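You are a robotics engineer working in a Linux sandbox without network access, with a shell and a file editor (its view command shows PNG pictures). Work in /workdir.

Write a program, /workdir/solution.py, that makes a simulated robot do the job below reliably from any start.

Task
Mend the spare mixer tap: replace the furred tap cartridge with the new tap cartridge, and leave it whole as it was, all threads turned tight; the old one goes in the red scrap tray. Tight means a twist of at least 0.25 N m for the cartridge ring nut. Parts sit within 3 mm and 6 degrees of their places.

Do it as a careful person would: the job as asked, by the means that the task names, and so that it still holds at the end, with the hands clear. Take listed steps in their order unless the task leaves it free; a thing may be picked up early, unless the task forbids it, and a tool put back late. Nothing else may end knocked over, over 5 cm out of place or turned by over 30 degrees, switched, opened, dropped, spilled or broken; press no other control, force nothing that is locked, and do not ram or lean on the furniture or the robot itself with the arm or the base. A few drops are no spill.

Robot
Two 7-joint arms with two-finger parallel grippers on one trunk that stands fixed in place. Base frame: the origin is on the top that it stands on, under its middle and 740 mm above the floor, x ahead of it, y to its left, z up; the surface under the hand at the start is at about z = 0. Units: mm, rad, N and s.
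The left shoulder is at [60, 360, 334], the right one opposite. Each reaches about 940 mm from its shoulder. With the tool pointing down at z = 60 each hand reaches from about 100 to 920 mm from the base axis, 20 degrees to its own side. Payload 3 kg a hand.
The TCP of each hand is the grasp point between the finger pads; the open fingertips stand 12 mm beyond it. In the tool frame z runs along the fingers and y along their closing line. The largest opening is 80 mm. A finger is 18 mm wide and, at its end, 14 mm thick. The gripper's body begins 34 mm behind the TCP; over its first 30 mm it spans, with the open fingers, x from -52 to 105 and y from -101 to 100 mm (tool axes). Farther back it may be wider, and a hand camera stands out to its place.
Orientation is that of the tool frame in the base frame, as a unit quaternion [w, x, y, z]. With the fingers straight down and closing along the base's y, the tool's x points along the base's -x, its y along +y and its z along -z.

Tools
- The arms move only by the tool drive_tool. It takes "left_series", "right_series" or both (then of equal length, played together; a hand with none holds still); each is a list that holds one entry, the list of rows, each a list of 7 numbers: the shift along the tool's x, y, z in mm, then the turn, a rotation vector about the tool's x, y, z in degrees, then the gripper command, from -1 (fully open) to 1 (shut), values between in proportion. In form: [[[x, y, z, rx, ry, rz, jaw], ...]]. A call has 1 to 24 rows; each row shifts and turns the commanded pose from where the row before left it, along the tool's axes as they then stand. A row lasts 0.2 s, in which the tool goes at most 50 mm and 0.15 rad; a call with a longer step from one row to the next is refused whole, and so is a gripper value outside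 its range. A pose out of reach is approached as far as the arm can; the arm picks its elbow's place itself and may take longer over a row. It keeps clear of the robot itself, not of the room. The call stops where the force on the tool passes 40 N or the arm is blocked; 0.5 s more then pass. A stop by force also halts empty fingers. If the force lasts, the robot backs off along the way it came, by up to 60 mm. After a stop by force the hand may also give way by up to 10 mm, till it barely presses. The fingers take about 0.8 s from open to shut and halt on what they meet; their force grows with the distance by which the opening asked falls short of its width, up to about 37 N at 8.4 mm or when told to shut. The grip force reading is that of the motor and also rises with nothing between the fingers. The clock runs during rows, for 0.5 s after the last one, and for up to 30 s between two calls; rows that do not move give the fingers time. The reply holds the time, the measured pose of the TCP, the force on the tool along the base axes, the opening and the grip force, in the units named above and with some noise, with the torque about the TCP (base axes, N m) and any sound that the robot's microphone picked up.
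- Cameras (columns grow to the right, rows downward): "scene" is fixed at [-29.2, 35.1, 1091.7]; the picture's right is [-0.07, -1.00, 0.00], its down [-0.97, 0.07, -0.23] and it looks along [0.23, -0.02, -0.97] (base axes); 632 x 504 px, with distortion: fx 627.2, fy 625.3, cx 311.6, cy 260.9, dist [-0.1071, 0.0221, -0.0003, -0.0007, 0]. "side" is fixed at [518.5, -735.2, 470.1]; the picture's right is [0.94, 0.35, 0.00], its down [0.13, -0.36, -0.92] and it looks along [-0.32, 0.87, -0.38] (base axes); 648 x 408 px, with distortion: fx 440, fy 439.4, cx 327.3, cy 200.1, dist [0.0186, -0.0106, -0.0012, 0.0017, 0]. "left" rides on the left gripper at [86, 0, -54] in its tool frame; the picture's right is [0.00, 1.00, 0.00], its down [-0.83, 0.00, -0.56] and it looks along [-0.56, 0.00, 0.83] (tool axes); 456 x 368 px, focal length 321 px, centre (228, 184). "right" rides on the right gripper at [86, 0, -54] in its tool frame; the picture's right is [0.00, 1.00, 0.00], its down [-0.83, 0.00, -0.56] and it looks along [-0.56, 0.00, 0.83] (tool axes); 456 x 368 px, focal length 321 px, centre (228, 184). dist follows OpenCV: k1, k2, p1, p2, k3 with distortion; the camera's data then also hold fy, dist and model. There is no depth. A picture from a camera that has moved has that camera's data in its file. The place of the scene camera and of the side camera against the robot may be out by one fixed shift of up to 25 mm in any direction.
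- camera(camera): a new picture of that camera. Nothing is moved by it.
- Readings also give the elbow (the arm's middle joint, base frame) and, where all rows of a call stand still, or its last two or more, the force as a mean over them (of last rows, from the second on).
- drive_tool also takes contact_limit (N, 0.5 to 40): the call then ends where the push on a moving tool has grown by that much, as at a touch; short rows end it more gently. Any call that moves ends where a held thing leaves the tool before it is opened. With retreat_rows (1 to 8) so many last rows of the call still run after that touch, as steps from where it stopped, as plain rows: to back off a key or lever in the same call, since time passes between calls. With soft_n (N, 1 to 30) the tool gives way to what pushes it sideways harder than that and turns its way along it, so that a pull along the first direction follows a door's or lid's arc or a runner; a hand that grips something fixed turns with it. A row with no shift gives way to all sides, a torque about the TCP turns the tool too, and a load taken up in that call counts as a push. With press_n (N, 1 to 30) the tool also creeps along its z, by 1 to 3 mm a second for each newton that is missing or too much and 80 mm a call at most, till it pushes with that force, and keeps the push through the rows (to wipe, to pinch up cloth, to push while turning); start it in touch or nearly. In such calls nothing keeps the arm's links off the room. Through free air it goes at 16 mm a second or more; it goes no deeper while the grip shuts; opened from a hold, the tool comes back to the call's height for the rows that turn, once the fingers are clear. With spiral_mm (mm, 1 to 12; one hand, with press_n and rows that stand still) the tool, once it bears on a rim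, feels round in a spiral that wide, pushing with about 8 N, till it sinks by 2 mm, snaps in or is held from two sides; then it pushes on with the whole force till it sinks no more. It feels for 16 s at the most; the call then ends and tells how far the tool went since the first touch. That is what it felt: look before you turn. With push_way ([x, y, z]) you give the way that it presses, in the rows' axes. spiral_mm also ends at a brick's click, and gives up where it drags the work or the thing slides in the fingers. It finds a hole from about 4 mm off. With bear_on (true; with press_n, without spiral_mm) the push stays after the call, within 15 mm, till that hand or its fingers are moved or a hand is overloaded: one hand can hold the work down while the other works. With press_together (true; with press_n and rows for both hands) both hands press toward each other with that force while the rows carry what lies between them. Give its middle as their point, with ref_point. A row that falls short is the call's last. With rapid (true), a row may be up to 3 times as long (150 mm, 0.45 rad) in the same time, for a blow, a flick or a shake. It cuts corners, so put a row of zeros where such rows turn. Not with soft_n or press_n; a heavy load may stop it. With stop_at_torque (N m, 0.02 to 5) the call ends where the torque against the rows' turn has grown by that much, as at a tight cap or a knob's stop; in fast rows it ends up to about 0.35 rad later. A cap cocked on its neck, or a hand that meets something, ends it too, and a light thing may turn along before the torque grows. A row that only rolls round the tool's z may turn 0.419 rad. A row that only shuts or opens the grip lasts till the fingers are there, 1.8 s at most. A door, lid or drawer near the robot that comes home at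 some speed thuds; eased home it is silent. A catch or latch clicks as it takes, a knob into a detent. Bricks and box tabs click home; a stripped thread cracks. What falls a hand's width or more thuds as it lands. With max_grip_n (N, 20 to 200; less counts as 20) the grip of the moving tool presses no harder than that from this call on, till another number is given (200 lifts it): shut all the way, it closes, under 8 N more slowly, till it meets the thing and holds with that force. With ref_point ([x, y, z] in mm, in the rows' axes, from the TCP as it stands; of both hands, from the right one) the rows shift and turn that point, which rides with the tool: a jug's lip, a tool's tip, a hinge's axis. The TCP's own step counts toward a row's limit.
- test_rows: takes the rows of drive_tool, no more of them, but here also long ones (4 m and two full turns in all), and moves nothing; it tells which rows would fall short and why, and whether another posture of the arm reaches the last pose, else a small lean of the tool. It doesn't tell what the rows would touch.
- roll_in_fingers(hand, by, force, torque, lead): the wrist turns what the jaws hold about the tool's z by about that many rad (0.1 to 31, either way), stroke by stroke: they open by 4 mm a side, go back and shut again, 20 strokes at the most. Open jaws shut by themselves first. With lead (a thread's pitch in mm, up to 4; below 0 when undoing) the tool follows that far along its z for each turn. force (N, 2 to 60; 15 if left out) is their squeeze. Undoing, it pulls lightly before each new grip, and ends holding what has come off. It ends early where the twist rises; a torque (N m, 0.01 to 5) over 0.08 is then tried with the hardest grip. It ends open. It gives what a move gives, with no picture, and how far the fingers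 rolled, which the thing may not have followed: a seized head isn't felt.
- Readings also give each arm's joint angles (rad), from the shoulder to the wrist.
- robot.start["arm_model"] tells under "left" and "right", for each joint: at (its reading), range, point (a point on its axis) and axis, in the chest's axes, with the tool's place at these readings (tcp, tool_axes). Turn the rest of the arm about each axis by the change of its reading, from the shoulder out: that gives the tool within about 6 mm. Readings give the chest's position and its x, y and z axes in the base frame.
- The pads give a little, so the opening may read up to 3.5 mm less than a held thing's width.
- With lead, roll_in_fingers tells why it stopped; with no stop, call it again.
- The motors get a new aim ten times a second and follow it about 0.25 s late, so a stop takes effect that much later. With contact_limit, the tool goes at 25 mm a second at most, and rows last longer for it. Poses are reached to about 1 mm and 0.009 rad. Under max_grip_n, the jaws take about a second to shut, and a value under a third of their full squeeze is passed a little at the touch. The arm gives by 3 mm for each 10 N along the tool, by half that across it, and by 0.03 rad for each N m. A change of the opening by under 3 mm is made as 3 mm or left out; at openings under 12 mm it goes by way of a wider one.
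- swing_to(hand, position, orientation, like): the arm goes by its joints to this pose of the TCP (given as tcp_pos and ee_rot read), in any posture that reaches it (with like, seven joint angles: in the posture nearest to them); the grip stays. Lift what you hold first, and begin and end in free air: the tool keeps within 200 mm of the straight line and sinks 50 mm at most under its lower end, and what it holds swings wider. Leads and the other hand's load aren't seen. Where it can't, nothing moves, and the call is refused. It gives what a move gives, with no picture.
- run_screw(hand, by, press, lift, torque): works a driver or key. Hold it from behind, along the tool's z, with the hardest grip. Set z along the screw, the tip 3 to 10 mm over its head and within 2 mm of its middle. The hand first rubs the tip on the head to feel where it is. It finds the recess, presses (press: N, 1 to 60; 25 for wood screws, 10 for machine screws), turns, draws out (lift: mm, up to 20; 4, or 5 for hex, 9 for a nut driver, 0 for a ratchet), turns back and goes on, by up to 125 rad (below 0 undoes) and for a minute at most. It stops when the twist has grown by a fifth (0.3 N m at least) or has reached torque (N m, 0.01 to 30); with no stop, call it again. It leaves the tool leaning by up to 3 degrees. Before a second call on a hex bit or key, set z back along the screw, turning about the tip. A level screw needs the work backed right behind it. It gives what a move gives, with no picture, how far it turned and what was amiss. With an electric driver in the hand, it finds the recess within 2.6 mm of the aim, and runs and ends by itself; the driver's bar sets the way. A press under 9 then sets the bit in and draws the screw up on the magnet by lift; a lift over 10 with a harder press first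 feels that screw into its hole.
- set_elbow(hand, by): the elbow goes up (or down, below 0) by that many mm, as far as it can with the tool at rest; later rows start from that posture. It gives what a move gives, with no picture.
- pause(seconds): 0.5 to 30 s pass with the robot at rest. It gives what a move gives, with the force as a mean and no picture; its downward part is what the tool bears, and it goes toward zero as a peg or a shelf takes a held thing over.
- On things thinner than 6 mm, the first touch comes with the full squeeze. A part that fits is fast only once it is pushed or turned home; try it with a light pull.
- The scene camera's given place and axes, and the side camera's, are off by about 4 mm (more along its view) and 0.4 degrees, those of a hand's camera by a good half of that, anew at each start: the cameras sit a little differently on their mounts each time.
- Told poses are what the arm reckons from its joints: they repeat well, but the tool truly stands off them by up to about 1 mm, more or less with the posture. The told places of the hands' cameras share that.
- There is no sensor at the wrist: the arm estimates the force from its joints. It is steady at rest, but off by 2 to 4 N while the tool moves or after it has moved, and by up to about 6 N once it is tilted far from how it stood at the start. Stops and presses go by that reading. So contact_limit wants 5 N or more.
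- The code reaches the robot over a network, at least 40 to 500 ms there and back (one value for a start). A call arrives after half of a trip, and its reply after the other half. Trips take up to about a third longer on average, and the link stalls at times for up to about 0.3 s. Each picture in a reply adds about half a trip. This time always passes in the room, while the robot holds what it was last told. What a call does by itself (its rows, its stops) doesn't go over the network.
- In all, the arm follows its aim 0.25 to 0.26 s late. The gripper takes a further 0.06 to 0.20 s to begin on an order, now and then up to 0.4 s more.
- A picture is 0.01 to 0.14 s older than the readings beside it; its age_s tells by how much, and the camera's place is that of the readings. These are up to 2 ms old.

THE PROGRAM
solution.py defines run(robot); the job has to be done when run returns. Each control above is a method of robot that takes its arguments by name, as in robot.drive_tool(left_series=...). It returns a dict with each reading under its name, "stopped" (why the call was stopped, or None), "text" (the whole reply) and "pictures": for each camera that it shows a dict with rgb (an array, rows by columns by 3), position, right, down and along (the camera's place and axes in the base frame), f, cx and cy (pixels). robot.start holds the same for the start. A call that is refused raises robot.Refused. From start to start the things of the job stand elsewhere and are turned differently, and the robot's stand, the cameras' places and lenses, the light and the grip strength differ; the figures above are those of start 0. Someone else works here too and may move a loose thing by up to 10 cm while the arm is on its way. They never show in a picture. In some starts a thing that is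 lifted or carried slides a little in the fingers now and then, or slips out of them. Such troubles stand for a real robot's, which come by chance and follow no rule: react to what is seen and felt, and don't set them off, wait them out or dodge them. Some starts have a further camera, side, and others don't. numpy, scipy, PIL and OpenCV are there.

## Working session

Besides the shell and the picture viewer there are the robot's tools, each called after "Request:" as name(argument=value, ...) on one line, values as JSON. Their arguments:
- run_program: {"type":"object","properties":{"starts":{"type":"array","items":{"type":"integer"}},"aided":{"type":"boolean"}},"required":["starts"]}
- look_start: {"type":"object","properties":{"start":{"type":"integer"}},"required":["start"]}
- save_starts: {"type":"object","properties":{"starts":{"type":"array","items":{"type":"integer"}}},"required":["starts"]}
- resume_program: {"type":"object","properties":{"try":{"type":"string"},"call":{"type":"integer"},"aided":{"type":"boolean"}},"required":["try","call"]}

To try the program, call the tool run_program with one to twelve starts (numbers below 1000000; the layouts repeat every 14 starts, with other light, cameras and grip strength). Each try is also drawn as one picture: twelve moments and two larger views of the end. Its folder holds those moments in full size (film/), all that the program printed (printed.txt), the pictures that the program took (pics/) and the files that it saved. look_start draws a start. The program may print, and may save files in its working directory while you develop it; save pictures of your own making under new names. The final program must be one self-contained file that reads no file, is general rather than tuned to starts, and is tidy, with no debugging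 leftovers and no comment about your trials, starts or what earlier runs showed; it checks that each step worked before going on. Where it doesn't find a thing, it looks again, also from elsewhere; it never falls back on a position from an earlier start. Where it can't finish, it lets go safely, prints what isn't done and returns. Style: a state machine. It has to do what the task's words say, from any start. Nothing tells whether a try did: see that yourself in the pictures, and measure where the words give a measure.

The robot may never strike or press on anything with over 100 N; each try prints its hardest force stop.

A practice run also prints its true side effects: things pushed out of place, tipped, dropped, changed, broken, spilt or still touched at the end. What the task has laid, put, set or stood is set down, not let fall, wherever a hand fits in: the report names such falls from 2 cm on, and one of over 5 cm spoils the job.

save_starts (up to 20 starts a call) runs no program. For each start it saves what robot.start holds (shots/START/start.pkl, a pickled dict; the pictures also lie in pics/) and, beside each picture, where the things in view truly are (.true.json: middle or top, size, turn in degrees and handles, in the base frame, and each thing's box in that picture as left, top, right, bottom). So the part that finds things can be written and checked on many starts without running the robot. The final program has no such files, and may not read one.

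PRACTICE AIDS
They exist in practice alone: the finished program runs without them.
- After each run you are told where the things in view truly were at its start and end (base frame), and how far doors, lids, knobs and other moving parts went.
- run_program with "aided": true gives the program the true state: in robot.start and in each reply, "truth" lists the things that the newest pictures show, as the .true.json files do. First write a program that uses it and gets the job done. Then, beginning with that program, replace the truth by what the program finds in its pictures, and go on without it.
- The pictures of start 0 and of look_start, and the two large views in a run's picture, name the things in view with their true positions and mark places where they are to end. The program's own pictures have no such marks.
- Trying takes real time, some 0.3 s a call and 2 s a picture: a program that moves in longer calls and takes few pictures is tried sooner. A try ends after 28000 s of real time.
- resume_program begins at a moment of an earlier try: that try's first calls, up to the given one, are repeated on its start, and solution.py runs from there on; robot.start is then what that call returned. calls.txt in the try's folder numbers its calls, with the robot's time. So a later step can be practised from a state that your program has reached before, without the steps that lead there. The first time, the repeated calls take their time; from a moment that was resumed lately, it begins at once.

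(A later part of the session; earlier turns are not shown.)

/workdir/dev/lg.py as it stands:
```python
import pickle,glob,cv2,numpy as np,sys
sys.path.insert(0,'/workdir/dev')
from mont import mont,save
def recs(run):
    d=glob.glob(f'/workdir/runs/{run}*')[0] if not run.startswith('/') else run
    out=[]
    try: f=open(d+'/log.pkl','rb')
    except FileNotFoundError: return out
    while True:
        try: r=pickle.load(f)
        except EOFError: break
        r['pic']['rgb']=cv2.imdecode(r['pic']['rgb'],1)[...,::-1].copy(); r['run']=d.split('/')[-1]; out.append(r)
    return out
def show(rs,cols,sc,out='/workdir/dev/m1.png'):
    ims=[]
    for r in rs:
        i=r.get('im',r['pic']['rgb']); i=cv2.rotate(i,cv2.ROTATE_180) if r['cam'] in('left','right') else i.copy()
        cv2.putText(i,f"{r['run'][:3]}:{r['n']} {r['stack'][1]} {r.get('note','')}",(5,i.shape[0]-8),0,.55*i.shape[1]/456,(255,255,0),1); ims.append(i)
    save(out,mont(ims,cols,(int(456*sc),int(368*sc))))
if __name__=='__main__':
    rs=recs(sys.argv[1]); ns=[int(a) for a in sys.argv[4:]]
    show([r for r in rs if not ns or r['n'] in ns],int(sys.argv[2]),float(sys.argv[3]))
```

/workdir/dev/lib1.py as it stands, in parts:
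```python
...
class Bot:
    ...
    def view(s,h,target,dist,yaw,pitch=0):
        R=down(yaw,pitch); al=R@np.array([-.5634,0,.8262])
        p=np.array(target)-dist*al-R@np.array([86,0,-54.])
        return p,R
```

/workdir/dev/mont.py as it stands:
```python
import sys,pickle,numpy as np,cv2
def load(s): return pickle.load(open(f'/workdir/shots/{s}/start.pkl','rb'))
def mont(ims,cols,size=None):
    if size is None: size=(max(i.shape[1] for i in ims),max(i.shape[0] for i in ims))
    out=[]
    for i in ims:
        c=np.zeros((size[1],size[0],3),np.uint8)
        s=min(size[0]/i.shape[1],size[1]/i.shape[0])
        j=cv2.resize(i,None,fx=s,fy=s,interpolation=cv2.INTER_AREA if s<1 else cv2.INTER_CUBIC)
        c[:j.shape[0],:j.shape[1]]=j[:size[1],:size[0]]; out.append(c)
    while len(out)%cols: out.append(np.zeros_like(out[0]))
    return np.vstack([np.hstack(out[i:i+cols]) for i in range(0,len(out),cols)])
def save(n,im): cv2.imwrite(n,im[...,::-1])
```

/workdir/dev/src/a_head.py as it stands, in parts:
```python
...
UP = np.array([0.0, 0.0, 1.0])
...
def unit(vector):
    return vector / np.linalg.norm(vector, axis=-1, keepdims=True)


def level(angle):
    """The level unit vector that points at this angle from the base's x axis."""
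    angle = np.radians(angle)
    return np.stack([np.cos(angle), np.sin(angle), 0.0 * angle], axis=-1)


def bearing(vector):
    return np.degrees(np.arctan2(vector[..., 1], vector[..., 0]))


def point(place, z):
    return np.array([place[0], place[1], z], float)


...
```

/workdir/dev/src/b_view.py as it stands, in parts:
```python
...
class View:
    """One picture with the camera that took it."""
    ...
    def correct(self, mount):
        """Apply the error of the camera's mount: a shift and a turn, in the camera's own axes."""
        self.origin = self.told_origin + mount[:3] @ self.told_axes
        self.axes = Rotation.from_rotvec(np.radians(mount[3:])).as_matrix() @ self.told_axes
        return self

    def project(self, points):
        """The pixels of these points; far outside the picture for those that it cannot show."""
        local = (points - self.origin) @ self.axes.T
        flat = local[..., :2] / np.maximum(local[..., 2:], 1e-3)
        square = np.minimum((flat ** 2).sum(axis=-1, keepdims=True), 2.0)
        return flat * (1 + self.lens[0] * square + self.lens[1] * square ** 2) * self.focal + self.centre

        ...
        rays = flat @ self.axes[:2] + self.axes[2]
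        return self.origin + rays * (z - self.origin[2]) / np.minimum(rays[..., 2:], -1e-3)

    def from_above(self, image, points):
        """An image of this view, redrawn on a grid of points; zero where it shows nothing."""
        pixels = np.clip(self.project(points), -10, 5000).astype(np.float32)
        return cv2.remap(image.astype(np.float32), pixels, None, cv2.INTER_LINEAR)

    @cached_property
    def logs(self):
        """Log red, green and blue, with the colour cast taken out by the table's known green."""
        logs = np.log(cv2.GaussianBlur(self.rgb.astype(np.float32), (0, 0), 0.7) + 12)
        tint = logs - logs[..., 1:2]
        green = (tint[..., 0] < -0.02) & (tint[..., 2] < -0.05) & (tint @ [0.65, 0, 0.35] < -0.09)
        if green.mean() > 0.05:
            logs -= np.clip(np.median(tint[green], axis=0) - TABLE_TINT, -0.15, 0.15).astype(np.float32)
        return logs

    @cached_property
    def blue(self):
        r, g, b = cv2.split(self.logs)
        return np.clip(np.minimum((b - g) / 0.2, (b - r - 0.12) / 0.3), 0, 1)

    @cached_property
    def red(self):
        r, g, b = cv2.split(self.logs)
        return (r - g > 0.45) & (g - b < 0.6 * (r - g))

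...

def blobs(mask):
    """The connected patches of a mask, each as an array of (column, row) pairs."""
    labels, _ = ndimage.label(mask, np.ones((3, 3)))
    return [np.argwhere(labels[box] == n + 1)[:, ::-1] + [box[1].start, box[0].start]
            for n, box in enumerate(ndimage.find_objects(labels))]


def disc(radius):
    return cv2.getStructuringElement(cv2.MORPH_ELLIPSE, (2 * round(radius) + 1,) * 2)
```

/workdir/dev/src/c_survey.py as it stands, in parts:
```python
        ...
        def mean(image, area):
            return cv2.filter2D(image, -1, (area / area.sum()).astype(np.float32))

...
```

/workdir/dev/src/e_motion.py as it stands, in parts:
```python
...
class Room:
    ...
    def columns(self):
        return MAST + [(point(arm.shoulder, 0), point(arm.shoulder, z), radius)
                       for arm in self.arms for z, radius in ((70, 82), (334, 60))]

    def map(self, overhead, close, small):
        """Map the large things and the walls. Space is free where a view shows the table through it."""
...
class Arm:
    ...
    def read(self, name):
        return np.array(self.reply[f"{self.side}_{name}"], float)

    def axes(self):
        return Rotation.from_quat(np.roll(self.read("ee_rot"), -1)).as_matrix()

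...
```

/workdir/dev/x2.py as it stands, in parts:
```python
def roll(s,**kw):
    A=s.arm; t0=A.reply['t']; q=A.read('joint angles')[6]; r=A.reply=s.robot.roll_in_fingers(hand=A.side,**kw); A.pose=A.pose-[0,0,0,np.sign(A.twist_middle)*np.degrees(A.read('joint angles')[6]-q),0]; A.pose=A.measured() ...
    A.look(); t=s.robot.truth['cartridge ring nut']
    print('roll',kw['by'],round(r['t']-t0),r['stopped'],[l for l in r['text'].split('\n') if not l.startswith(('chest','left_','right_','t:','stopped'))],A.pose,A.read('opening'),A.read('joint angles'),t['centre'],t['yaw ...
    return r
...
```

```bash
cd /workdir; python3 - <<'E'
import sys; sys.path.insert(0,'dev')
from lg import *
rs=recs('031_start33')
for r in rs: print(r['n'],r['cam'],r['stack'][1:3],end=' | ')
rs2=recs('031_start35')
print()
for r in rs2[-8:]: print(r['n'],r['cam'],r['stack'][1:3],np.round(r['rd']['right_tcp_pos']),r['rd']['right_opening'],[ (t['centre'],t['tilt']) for t in r['truth'] if 'new' in t['name']])
show(rs[-9:-3]+rs2[-6:],4,0.8)
E
```

```text
13 scene ['survey', 'run'] | 15 right ['survey', 'run'] | 18 right ['survey', 'run'] | 21 right ['measure_tap', 'run'] | 24 right ['measure_tap', 'run'] | 28 right ['measure_tap', 'run'] | 32 right ['measure_tap', 'run'] | 35 right ['measure_tap', 'run'] | 38 right ['measure_tap', 'run'] | 39 scene ['measure_tap', 'run'] | 43 right ['grip_on_tap', 'lever_off'] | 45 right ['grip_on_tap', 'lever_off'] | 47 right ['grip_on_tap', 'lever_off'] | 49 right ['_held', 'pull_off'] | 53 right ['park', 'lever_off'] | 55 right ['_held', 'set_down'] | 60 right ['set_down', 'park'] | 64 right ['grip_on_tap', 'nut_off'] | 66 right ['grip_on_tap', 'nut_off'] | 68 right ['grip_on_tap', 'nut_off'] | 115 right ['nut_off', 'run'] | 122 right ['nut_off', 'run'] | 130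 right ['nut_off', 'run'] | 132 right ['_held', 'pull_off'] | 136 right ['park', 'nut_off'] | 138 right ['_held', 'set_down'] | 144 right ['set_down', 'park'] | 148 right ['grip_on_tap', 'old_out'] | 150 right ['grip_on_tap', 'old_out'] | 152 right ['grip_on_tap', 'old_out'] | 154 right ['_held', 'pull_off'] | 157 right ['lay_in_tray', 'old_out'] | 159 right ['_held', 'set_down'] | 164 right ['set_down', 'lay_in_tray'] | 168 right ['_find', 'fetch'] | 173 right ['_loose', 'pick'] | 176 right ['_loose', 'pick'] | 178 right ['pick', 'shift'] | 180 right ['_held', 'pick'] | 184 right ['park', 'shift'] | 186 right ['_held', 'set_down'] | 191 right ['set_down', 'park'] | 194 right ['_find', 'fetch'] | 198 right ['_loose', 'pick'] | 200 right ['_loose', 'pick'] | 202 right ['pick', 'fetch'] | 204 right ['_held', 'pick'] | 209 right ['_held', 'lower_onto_tap'] | 211 right ['lower_onto_tap', 'lower'] | 213 right ['lower_onto_tap', 'lower'] | 264 right ['_find', 'fetch'] | 
166 right ['set_down', 'lay_in_tray'] [ 305. -357.  118.] 49.0 [([103.0, 79.0, 34.0], 0)]
169 right ['_find', 'fetch'] [ 96.  80. 190.] 49.0 [([103.0, 79.0, 34.0], 0)]
173 right ['_loose', 'pick'] [105. 106. 109.] 58.9 [([103.0, 79.0, 34.0], 0)]
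175 right ['_loose', 'pick'] [104.  91.  77.] 58.9 [([103.0, 79.0, 34.0], 0)]
177 right ['pick', 'shift'] [103.  78.  50.] 58.9 [([103.0, 79.0, 34.0], 0)]
183 right ['_find', 'fetch'] [102.  79. 190.] 80.2 [([103.0, 79.0, 34.0], 0)]
187 right ['_loose', 'pick'] [105. 106. 109.] 58.9 [([122.0, -14.0, 34.0], 0)]
190 right ['_loose', 'pick'] [123.  -2.  78.] 58.9 [([122.0, -14.0, 34.0], 0)]
```

View /workdir/dev/m1.png

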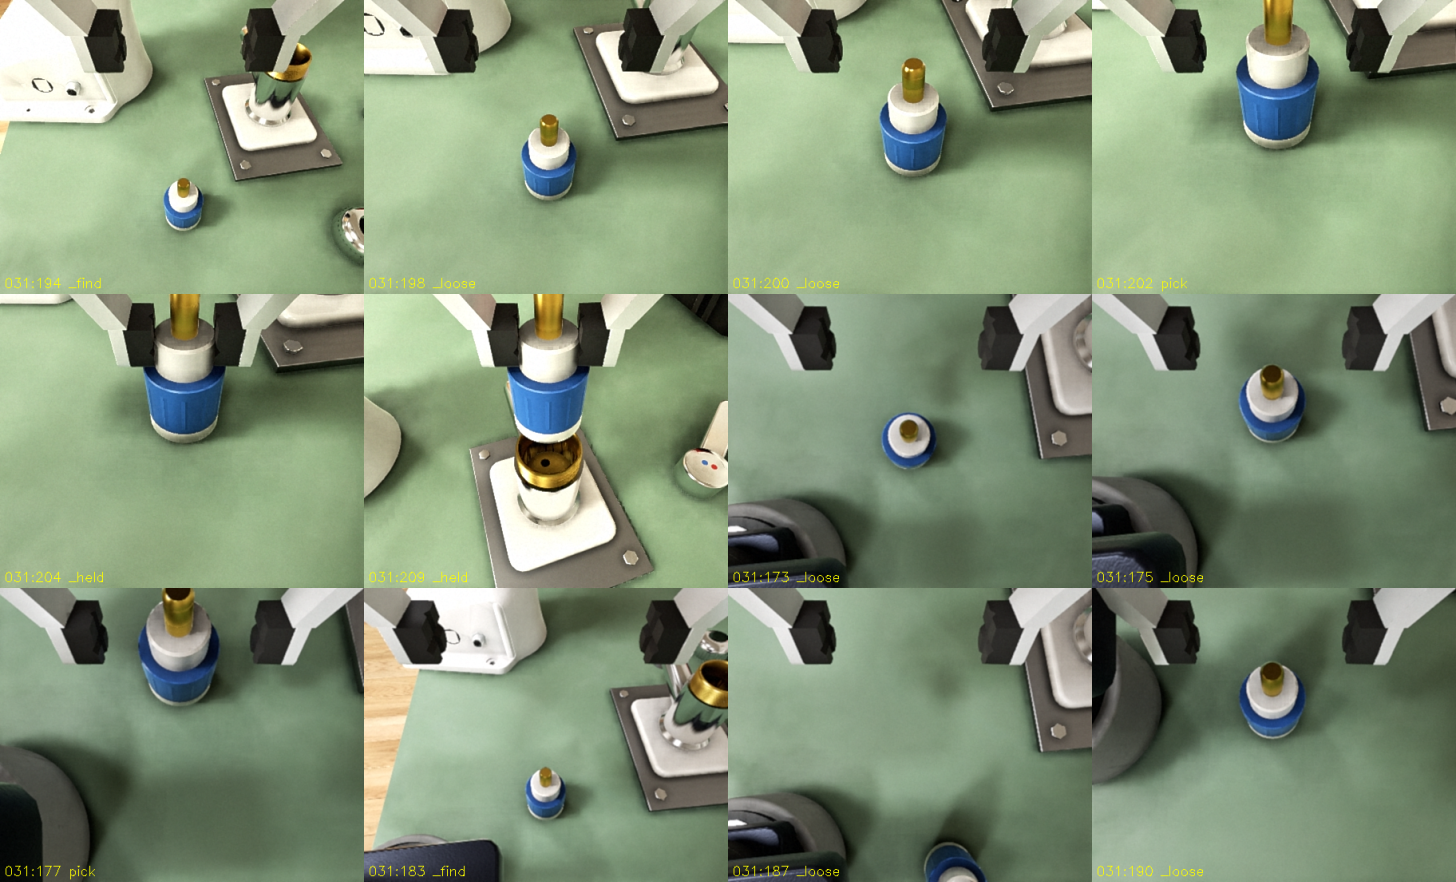

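```bash
cd /workdir; python3 - <<'E'
import sys; sys.path.insert(0,'dev')
from lg import *
rs={r['n']:r for r in recs('031_start33')}
def crop(n,x,y,w=150,h=150):
    i=cv2.rotate(rs[n]['pic']['rgb'],cv2.ROTATE_180)[y:y+h,x:x+w]
    i=cv2.resize(i,None,fx=3,fy=3,interpolation=cv2.INTER_CUBIC); cv2.putText(i,str(n),(5,20),0,.7,(255,255,0),2); return i
show([rs[n] for n in (21,32,38,43,47,55,60,64,68,138,144,148,152,159,164,211)],4,0.8)
E
```

```text
(no output)
```

View /workdir/dev/m1.png

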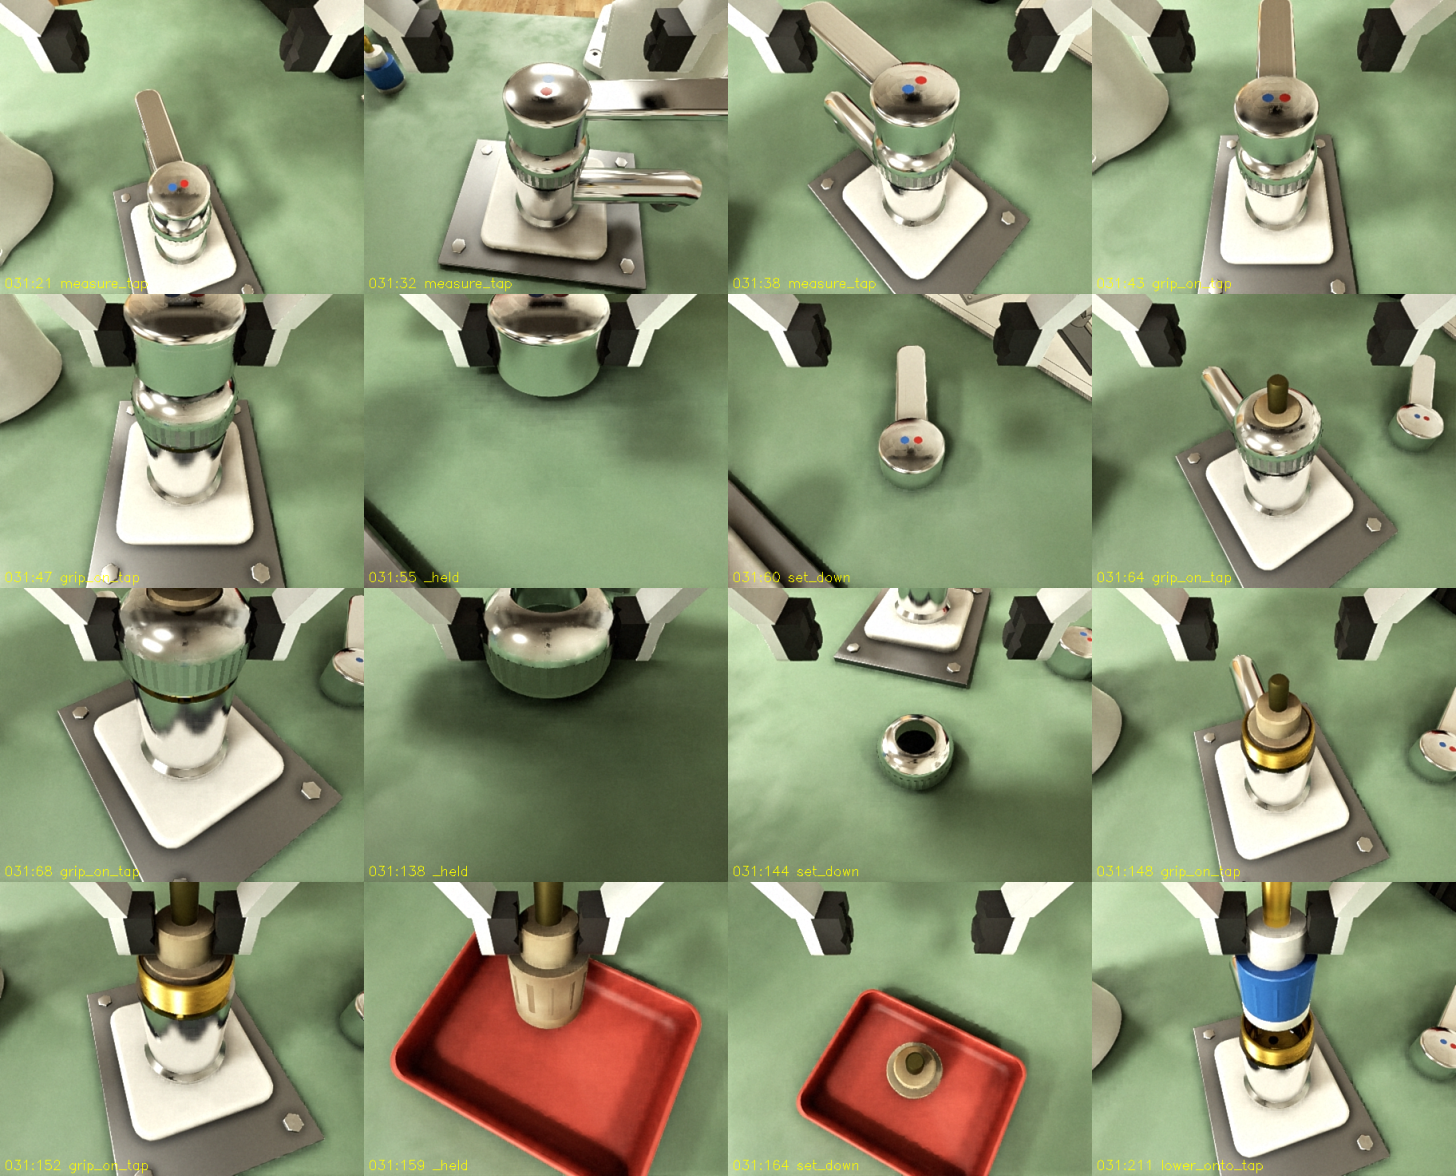

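```bash
cd /workdir/dev; cp -r src src_v1; python3 - <<'E'
s=open('src/b_view.py').read()
old='''def blobs(mask):'''
new='''    @cached_property
    def edges(self):
        """Each pixel's edge, fine and blurred: its strength times the phasor of twice its direction."""
        image = cv2.GaussianBlur(np.sqrt(self.rgb.astype(np.float32) + 6), (0, 0), 0.8)
        slope = (cv2.Scharr(image, -1, 1, 0) + 1j * cv2.Scharr(image, -1, 0, 1)) / 32
        phasor = (slope ** 2).mean(axis=2)
        strength = np.sqrt(abs(phasor)) + 1e-6
        phasor /= strength * (ndimage.maximum_filter(strength, 5) + 2.5 * np.median(strength) + 0.02)
        return [ndimage.gaussian_filter(phasor, blur) for blur in (0.0, 1.8)]


def blobs(mask):'''
s=s.replace('\n\n'+old,'\n'+new) if '\n\n\n'+old in s else None
open('src/b_view.py','w').write(s)
E
cat > src/d_parts.py <<'E'
# ------------------------------------------------------------------------------------ shapes

class Lie:
    """How a thing lies: the middle of its foot, and its axes (front, side, own up) as columns."""

    def __init__(self, foot, axes=np.eye(3)):
        self.foot, self.axes = np.array(foot, float), axes

    @classmethod
    def standing(cls, place, z=0.0, heading=0.0):
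        return cls(point(place, z), np.stack([level(heading), level(heading + 90), UP], axis=1))

    @property
    def heading(self):
        return bearing(self.axes[:, 1]) - 90

    @property
    def tilt(self):
        return np.degrees(np.arccos(np.clip(self.axes[2, 2], -1, 1)))

    def at(self, points):
        return self.foot + np.asarray(points, float) @ self.axes.T

    def local(self, points):
        return (points - self.foot) @ self.axes

    def out_of(self, frame):
        """This lie, given within that frame, as it is outside of it."""
        return Lie(frame.at(self.foot), frame.axes @ self.axes)

    def within(self, frame):
        return Lie(frame.local(self.foot), frame.axes.T @ self.axes)

    def nudged(self, change, pivot):
        """Shifted by the first three numbers, and turned about the pivot by the last three."""
        turn = Rotation.from_rotvec(np.radians(change[3:])).as_matrix()
        return Lie(pivot + change[:3] + turn @ (self.foot - pivot), turn @ self.axes)


class Solid:
    """A profile of (radius, height) corners, swept round an upright axis or round a rectangle."""

    SPACING = 3.0

    def __init__(self, profile, half=(0.0, 0.0), ahead=0.0, slope=0.0):
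        self.half, self.ahead, self.slope = np.array(half, float), ahead, slope
        profile = np.array(profile, float)
        self.mask = np.zeros((600, 200), np.uint8)
        cv2.fillPoly(self.mask, [np.rint(4 * profile).astype(np.int32)], 1)
        self.mask = cv2.erode(self.mask, disc(2))

        count = max(int(profile[:, 0].max() / 2.2), 5)
        track = []              # place, outward direction, turn and straight length of each piece of the sweep
        for quarter, corner in enumerate([(1, 1), (-1, 1), (-1, -1), (1, -1)]):
            corner, side = point(self.half * corner, 0), 2 * half[quarter % 2]
            track += [(corner, 90 * (quarter + (n + 0.5) / count), 90 / count, 0) for n in range(count)]
            pieces = int(np.ceil(side / (1.5 * self.SPACING)))
            track += [(corner + side * (n + 0.5) / pieces * level(90 * quarter + 180), 90 * quarter + 90, 0,
                       side / pieces) for n in range(pieces)]
        runs = np.diff(profile, axis=0)
        normals = unit(runs[:, ::-1] * [1, -1])
        edges = []              # place, run, the normals on either side, and whether it is a crease
        for place, angle, turn, straight in track:
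            def swept(flat, aside=0.0):
                return flat[0] * level(angle + aside) + flat[1] * UP

            for corner, before, after in zip(profile[1:], normals, normals[1:]):
                run = (straight + corner[0] * np.radians(turn)) * level(angle + 90)
                edges.append((place + swept(corner), run, swept(before), swept(after), before @ after < 0.75))
            for corner, run, normal in zip(profile, runs, normals) if turn else ():
                pieces = int(np.ceil(np.linalg.norm(run) / self.SPACING)) * (normal[0] > 0.2)
                edges += [(place + swept(corner + run * (n + 0.5) / pieces), swept(run) / pieces,
                           swept(normal, -turn / 2), swept(normal, turn / 2), False) for n in range(pieces)]
        self.places, self.runs, self.before, self.after, self.crease = map(np.array, zip(*edges))
        for vectors in (self.places, self.runs):
            vectors[:, 2] += slope * vectors[:, 0]
        self.places[:, 0] += ahead

    def holds(self, points):
        x, y, z = points[..., 0] - self.ahead, points[..., 1], points[..., 2]
        radius = np.hypot(np.maximum(abs(x) - self.half[0], 0), np.maximum(abs(y) - self.half[1], 0))
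        cells = np.rint(4 * np.array([z - self.slope * x, radius])).astype(int)
        return self.mask[np.clip(cells[0], 0, 599), np.clip(cells[1], 0, 199)] & (cells[0] > 1)


class Outline:
    """The edges that a thing made of these solids shows in a view, when it lies so."""

    def __init__(self, solids, lie, view):
        eye, places, runs = lie.local(view.origin), [], []
        for solid in solids:
            before, after = ((normals * (eye - solid.places)).sum(axis=1) > 0 for normals in (solid.before, solid.after))
            shown = (before != after) | (solid.crease & before)
            places.append(solid.places[shown])
            runs.append(solid.runs[shown])
        places, runs = np.vstack(places), np.vstack(runs)
        rays = places + np.geomspace(1, 140, 32)[:, None, None] * unit(eye - places)
        pixels = view.project(lie.at(places))
        shown = ~np.any([solid.holds(rays) for solid in solids], axis=(0, 1))
        shown &= ((pixels > 2) & (pixels < np.array(view.rgb.shape[1::-1]) - 3)).all(axis=1)
        run = (view.project(lie.at(places + runs)) - pixels)[shown] @ [1, 1j] + 1e-9
        self.view, self.places, self.length = view, places[shown], abs(run).sum()
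        self.weights = -np.conj(run) ** 2 / abs(run)

    def match(self, points, blurred):
        """How many pixels of these edges the picture shows, if they are at these points."""
        pixels = self.view.project(points)
        found = ndimage.map_coordinates(self.view.edges[blurred], [pixels[..., 1], pixels[..., 0]], order=1)
        return (found @ self.weights).real


def fit(solids, lie, views, leeway, frame=Lie((0, 0, 0)), coarse=True):
    """Bring the lie into line with the pictures, within the leeway for its shift and turn along the frame's axes.

    Returns the lie, the length in pixels of its edges, and the share of them that the pictures show.
    """
    leeway, start = np.array(leeway, float), lie.within(frame)
    free, pivot = leeway > 0, start.at(np.median(solids[0].places, axis=0))

    def moved(values):
        change = np.zeros(6)
        change[free] = values
        return start.nudged(change, pivot).out_of(frame)

    def cost(values):
        lie = moved(values)
        return ((values / leeway[free]) ** 2).sum() - sum(o.match(lie.at(o.places), blurred) for o in outlines)

    values = np.zeros(free.sum())
    for blurred in (True, False, False)[not coarse:]:
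        outlines = [Outline(solids, moved(values), view) for view in views]
        values = optimize.minimize(cost, values, method="L-BFGS-B", options={"eps": 0.02, "maxiter": 25}).x
    length = sum(outline.length for outline in outlines)
    return moved(values), length, -cost(values) / max(length, 1)


class Part:
    """A round part. Its heights count from its foot."""

    def __init__(self, name, solids, grip, width, seat, height, balls):
        self.name, self.solids = name, solids
        self.grip, self.width = grip, width         # where the TCP holds it, and how wide it is there
        self.seat, self.height = seat, height       # its foot's height in the tap, and its own height
        self.balls = np.array(balls, float)         # x, y, z, radius: they enclose it


TAP = [Solid([(0, 20), (25, 20), (25, 24), (21, 26), (21, 82), (22, 82), (22, 96), (18, 96), (18, 61), (0, 61)]),
       Solid([(0, 0), (1, 0), (1, 8), (0, 8)], half=(79, 59)),
       Solid([(0, 8), (10, 8), (10, 20), (0, 20)], half=(40, 32))]
CARTRIDGE = [Solid([(0, 0), (17.5, 0), (17.5, 37), (11.5, 37), (11.5, 50), (4.5, 50), (4.5, 68), (0, 68)])]
LEVER = Part("lever", [Solid([(0, 0), (21, 0), (21, 24), (15, 27), (0, 28)]),
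                       Solid([(0, 22), (6, 22), (6, 29), (0, 29)], half=(33, 4), ahead=50, slope=0.08)],
             14.3, 42.0, 113.5, 32.0, [(0, 0, 14, 24), (38, 0, 26, 13), (58, 0, 28, 13), (78, 0, 29, 13)])
NUT = Part("ring nut", [Solid([(21, 12), (21, 0), (25, 0), (25, 12), (23, 18), (19, 23), (13, 25), (13, 19), (21, 12)])],
           13.3, 49.5, 84.0, 25.0, [(0, 0, 12, 27)])
OLD = Part("old cartridge", CARTRIDGE, 50.8, 23.0, 61.0, 68.0, [(0, 0, 16, 23), (0, 0, 48, 20)])
NEW = Part("new cartridge", CARTRIDGE, 50.8, 23.0, 61.0, 68.0, OLD.balls)
STEM_TOP = 129.0
THREAD_PITCH, THREAD_LENGTH = 1.5, 4.5


E
cat > pv.py <<'E'
import sys,glob; sys.path.insert(0,'/workdir/dev')
from lg import *
exec(''.join(open(f).read() for f in sorted(glob.glob('/workdir/dev/src/[a-d]*_*.py'))))
np.set_printoptions(precision=2,suppress=True,linewidth=200)
def draw(view,solids,lie,sc=3,im=None,col=(255,0,255)):
    if im is None: im=cv2.resize(view.rgb,None,fx=sc,fy=sc,interpolation=cv2.INTER_CUBIC)
    o=Outline(solids,lie,view); p=(view.project(lie.at(o.places))+.5)*sc-.5
    for q in p: cv2.circle(im,(int(q[0]*8),int(q[1]*8)),8,col,-1,cv2.LINE_AA,3)
    return im,p
def crop(im,p,size):
    c=(p.min(0)+p.max(0))/2; h=max(np.ptp(p,axis=0).max()/2+12,30)
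    M=np.array([[-size/2/h,0,size/2+c[0]*size/2/h],[0,-size/2/h,size/2+c[1]*size/2/h]])
    return cv2.warpAffine(im,M,(size,size),flags=cv2.INTER_AREA)
def tool(r):
    a=r['cam']; return Lie(r['rd'][a+'_tcp_pos'],Rotation.from_quat(np.roll(r['rd'][a+'_ee_rot'],-1)).as_matrix())
def truth(r,name):
    return next((t for t in r['truth'] or [] if name in t['name']),None)
E
cat > t7.py <<'E'
from pv import *
import time
rs=[r for r in recs('031_start33') if r['stack'][1]=='measure_tap' and r['cam']!='scene']
t=truth(rs[0],'ring nut'); tap=Lie.standing(t['centre'],0,truth(rs[0],'lever')['yaw']-90)
ims=[]
for r in rs[1::2]:
    v=View(r['pic']); t0=time.time()
    l,n,q=fit(TAP[1:],tap,[v],(9,9,9,0,0,5)); print(l.foot,l.heading,n,q,time.time()-t0)
    im,p=draw(v,TAP,l); im,p2=draw(v,LEVER.solids,Lie.standing(l.foot,l.foot[2]+113.5,l.heading),im=im,col=(0,255,255));im,p3=draw(v,NUT.solids,Lie.standing(l.foot,l.foot[2]+84,l.heading),im=im,col=(255,255,0))
    ims.append(crop(im,np.vstack([p,p2]),640))
save('m1.png',mont(ims,3))
E
python3 t7.py
```

```text
[258.49 239.04   9.1 ] -269.50043929781134 1202.7693942133928 0.43919365370547003 0.06223559379577637
[260.89 239.62   1.38] -269.6536212779331 1726.1804256608727 0.39367550882076596 0.056230783462524414
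[258.64 239.54   3.53] -269.7937634538172 1454.1538978245567 0.41086008406945923 0.06207156181335449
```

View /workdir/dev/m1.png

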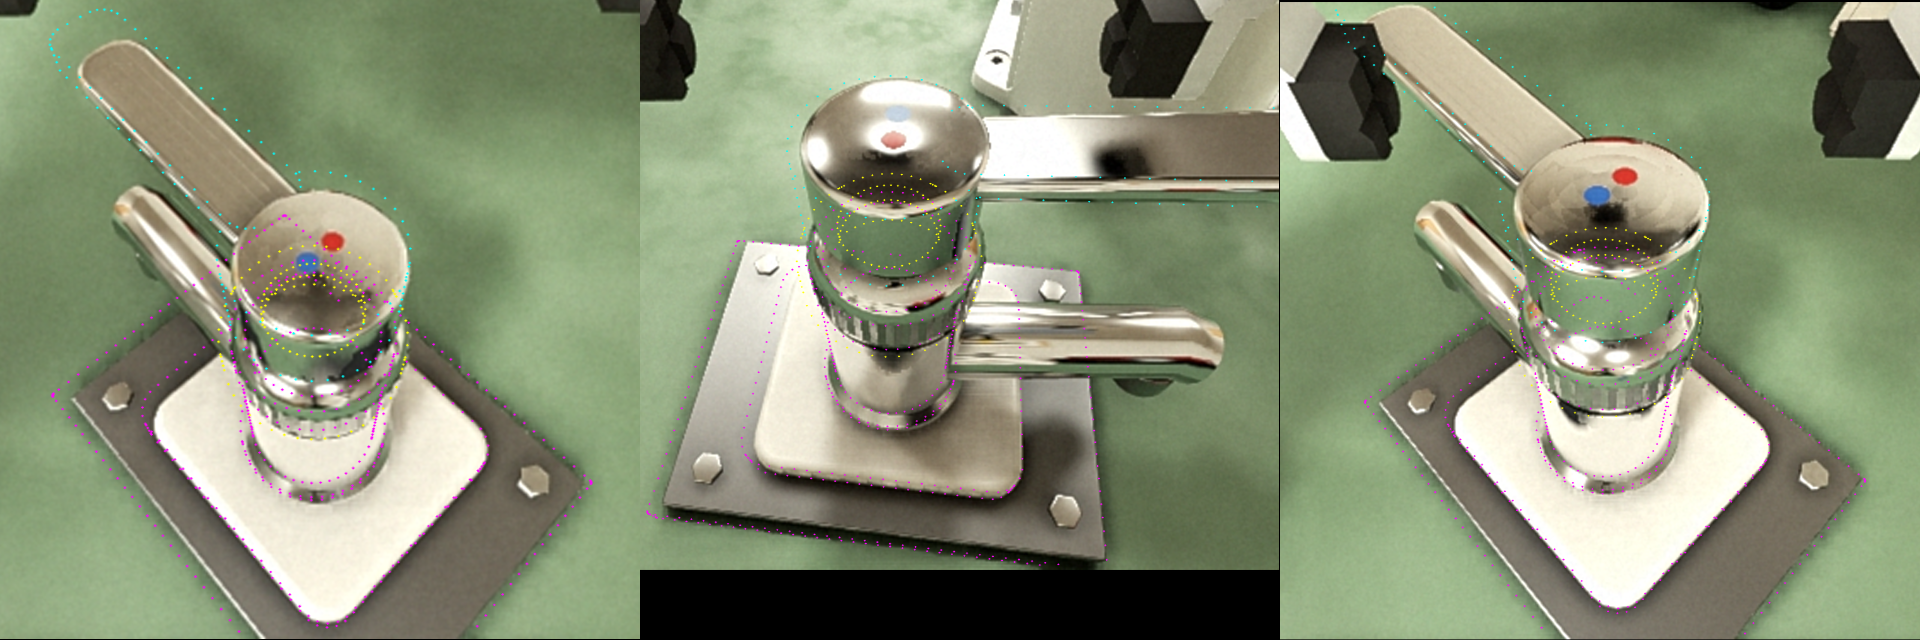

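```bash
cd /workdir/dev; ls ../runs | tail -32 | tr '\n' ' '; cat > t8.py <<'E'
from pv import *
import pickle
runs=[d.split('/')[-1] for d in sorted(glob.glob('../runs/027*')+glob.glob('../runs/031*')+glob.glob('../runs/024*'))]
D=[]
for run in runs:
    rs=[r for r in recs(run) if r['cam']!='scene' and (r['stack'][1]=='measure_tap' or r['stack'][1:3]==['grip_on_tap','lever_off'])][:7]
    if len(rs)<5: continue
    t=truth(rs[1],'ring nut'); tap=Lie.standing(t['centre'],0,truth(rs[1],'lever')['yaw']-90)
    obs=[]
    for r in rs:
        v=View(r['pic']); R,G,B=cv2.split(v.logs)
        for sgn,m in ((1,B-R),(-1,R-(G+B)/2)):
            p=v.project(tap.at((0,4*sgn,141))); 
            if not(15<p[0]<440 and 15<p[1]<350): continue
            x,y=int(p[0])-14,int(p[1])-14; w=m[y:y+29,x:x+29]
            if w.max()<.55: continue
            lab,n=ndimage.label(w>w.max()*.5); k=lab.flat[w.argmax()]
            c=ndimage.center_of_mass(np.clip(w-w.max()*.3,0,w.max()*.4)*ndimage.binary_dilation(lab==k))
            obs.append((v,sgn,np.array([c[1]+x,c[0]+y])))
    D.append((run,tap,obs,rs))
def res(x):
    out=[]
    for i,(run,tap,obs,rs) in enumerate(D):
        m=x[3+6*i:9+6*i]; out+=list(m/[2,2,2,.25,.25,.25]*.5)
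        for v,s,p in obs: out+=list(v.correct(m).project(tap.at((x[0],s*x[1],x[2])))-p)
    return np.array(out)
s=optimize.least_squares(res,np.r_[0,4,141,np.zeros(6*len(D))],loss='soft_l1',f_scale=.7)
print(s.x[:3],np.median(abs(s.fun)))
M={}
for i,(run,tap,obs,rs) in enumerate(D):
    m=s.x[3+6*i:9+6*i]; M[run]=m
    print(run,rs[0]['cam'],len(obs),m,np.round(np.median([np.linalg.norm(v.correct(m).project(tap.at((s.x[0],g*s.x[1],s.x[2])))-p) for v,g,p in obs]),2))
pickle.dump(M,open('mounts.pkl','wb'))
E
python3 t8.py
```

```text
021_start17 021_start18 021_start19 021_start20 021_start21 022_start15 023_start15 024_start14 024_start15 024_start25 025_start15 026_start19 027_start28 027_start29 027_start30 027_start31 027_start32 027_start33 027_start34 027_start35 027_start36 027_start37 027_start38 027_start39 028_start28 029_start29 029_start30 029_start31 030_start30 030_start33 031_start33 031_start35 [ -0.25   3.97 139.4 ] 0.3538492665320234
024_start14 right 10 [-0.35  0.02 -3.35 -0.02 -0.07 -0.01] 0.39
024_start15 right 14 [ 0.35 -0.16 -4.39 -0.01  0.01  0.08] 1.47
024_start25 right 14 [ 1.02 -1.56 -1.53  0.05 -0.05  0.03] 0.82
027_start28 right 10 [ 1.12  0.22 -2.59 -0.16  0.37  0.32] 0.98
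027_start29 left 14 [-0.33  0.56  1.56  0.81  0.24  0.32] 2.11
027_start33 right 10 [ 0.2  -1.48 -0.67 -0.04 -0.2  -0.14] 0.38
027_start34 right 11 [ 1.69  1.16  1.29  0.06 -0.17  0.  ] 0.46
027_start35 right 12 [-1.09  0.68  0.47  0.04 -0.03  0.05] 0.61
027_start36 right 10 [-0.66 -2.74 -2.6  -0.27 -0.   -0.03] 0.41
027_start37 right 10 [ 0.92 -0.35  4.3   0.26 -0.29 -0.08] 1.18
027_start38 right 12 [-2.09 -0.12  3.21  0.55 -0.06  0.05] 1.09
027_start39 left 14 [ 1.79 -2.95 -2.86 -0.07  0.03  0.23] 1.05
031_start33 right 10 [ 0.27 -1.68 -0.34  0.04 -0.23 -0.17] 0.33
031_start35 right 11 [-0.94  0.66  0.52  0.07  0.01 -0.  ] 0.43
```

```bash
cd /workdir/dev; cat > t9.py <<'E'
from pv import *
import pickle
M=pickle.load(open('mounts.pkl','rb'))
good=['024_start14','027_start33','027_start34','031_start35','027_start36']
sets={k:[] for k in('tap','leveron','nuton','oldon','empty','nutloose','leverloose','new')}
for run in good:
    rs=[r for r in recs(run) if r['cam']=='right']
    t=truth(rs[3],'ring nut'); tap=Lie.standing(t['centre'],0,truth(rs[3],'lever')['yaw']-90)
    for r in rs:
        v=View(r['pic']).correct(M[run]); st=r['stack'][1:3]
        if st[0]=='measure_tap': sets['leveron'].append((v,tap))
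        elif st==['grip_on_tap','nut_off'] and r['rd']['right_opening']>60: sets['nuton'].append((v,tap))
        elif st==['grip_on_tap','old_out'] and r['rd']['right_opening']>40: sets['oldon'].append((v,tap))
def heat(S,rr,zz,half=(0,0),near=False):
    th=np.arange(0,360,5.); H=np.zeros((len(zz),len(rr)))
    for v,l in S:
        e=l.local(v.origin); d=level(th)
        if near: d=d[d@unit(e*[1,1,0])>-0.1]
        P=rr[None,:,None,None]*d+zz[:,None,None,None]*UP; T=np.cross(UP,d)
        p=v.project(l.at(P)); q=(v.project(l.at(P+.1*T))-p)@[1,1j]
        H+=(ndimage.map_coordinates(v.edges[0],[p[...,1],p[...,0]],order=1)*-np.conj(q)**2/abs(q)**2).real.mean(-1)/len(S)
    return H
def pic(H,rr,zz,sc=2):
    im=cv2.applyColorMap(np.clip(H/.7*255,0,255).astype(np.uint8),cv2.COLORMAP_TURBO)[::-1,:,::-1]
    im=cv2.resize(im,None,fx=sc,fy=sc,interpolation=cv2.INTER_NEAREST); k=sc/(rr[1]-rr[0])
    for z in range(int(np.ceil(zz[0]/5))*5,int(zz[-1]),5):
        y=int((zz[-1]-z)*k+sc/2); cv2.line(im,(0,y),(im.shape[1],y),(255,255,255),1) if z%10==0 else None; cv2.putText(im,str(z),(2,y-2),0,.35,(255,255,255),1)
    for r in range(5,int(rr[-1]),5):
        x=int((r-rr[0])*k+sc/2); cv2.line(im,(x,0),(x,im.shape[0]),(200,200,200),1); cv2.putText(im,str(r),(x+2,10),0,.35,(255,255,255),1)
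    return im
def peaks(H,rr,zz,th=.25):
    m=(H==ndimage.maximum_filter(H,9))&(H>th); return [(rr[j],zz[i],round(H[i,j],2)) for i,j in np.argwhere(m)]
if __name__=='__main__':
    rr=np.arange(2,30,.25); zz=np.arange(10,146,.25); ims=[]
    for k in('leveron','nuton','oldon'):
        for near in(False,True):
            H=heat(sets[k],rr,zz,near=near); ims.append(pic(H,rr,zz)); print(k,near,len(sets[k]),str(peaks(H,rr,zz,.25+.13*near)).replace('np.float64',''))
    save('m1.png',np.hstack(ims))
E
python3 t9.py
```

```text
leveron False 30 [((20.75), (134.75), (0.44)), ((19.25), (136.75), (0.42))]
leveron True 30 [((27.0), (17.75), (0.44)), ((23.5), (30.0), (0.42)), ((20.75), (134.5), (0.42)), ((18.75), (136.25), (0.41))]
nuton False 10 [((23.5), (28.0), (0.28)), ((2.75), (72.25), (0.25)), ((24.0), (96.25), (0.26)), ((12.0), (108.5), (0.37)), ((4.75), (109.5), (0.28))]
nuton True 10 [((26.75), (17.5), (0.42)), ((22.25), (20.25), (0.48)), ((23.25), (26.75), (0.51)), ((24.0), (78.5), (0.43)), ((23.75), (81.0), (0.39)), ((11.75), (108.25), (0.57)), ((4.5), (109.25), (0.54))]
oldon False 10 [((27.0), (18.0), (0.26)), ((22.0), (20.25), (0.28)), ((23.5), (77.75), (0.26)), ((21.0), (78.0), (0.3)), ((19.25), (93.75), (0.49)), ((17.5), (95.0), (0.45)), ((12.0), (95.75), (0.27)), ((12.0), (108.5), (0.38)), ((4.75), (109.5), (0.34)), ((4.5), (126.5), (0.26))]
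oldon True 10 [((27.0), (18.25), (0.47)), ((22.0), (20.0), (0.5)), ((23.0), (26.5), (0.52)), ((23.5), (77.75), (0.53)), ((21.0), (78.0), (0.65)), ((19.25), (93.75), (0.67)), ((17.5), (95.0), (0.71)), ((12.0), (95.75), (0.51)), ((12.0), (108.5), (0.44)), ((4.75), (109.5), (0.67))]
```

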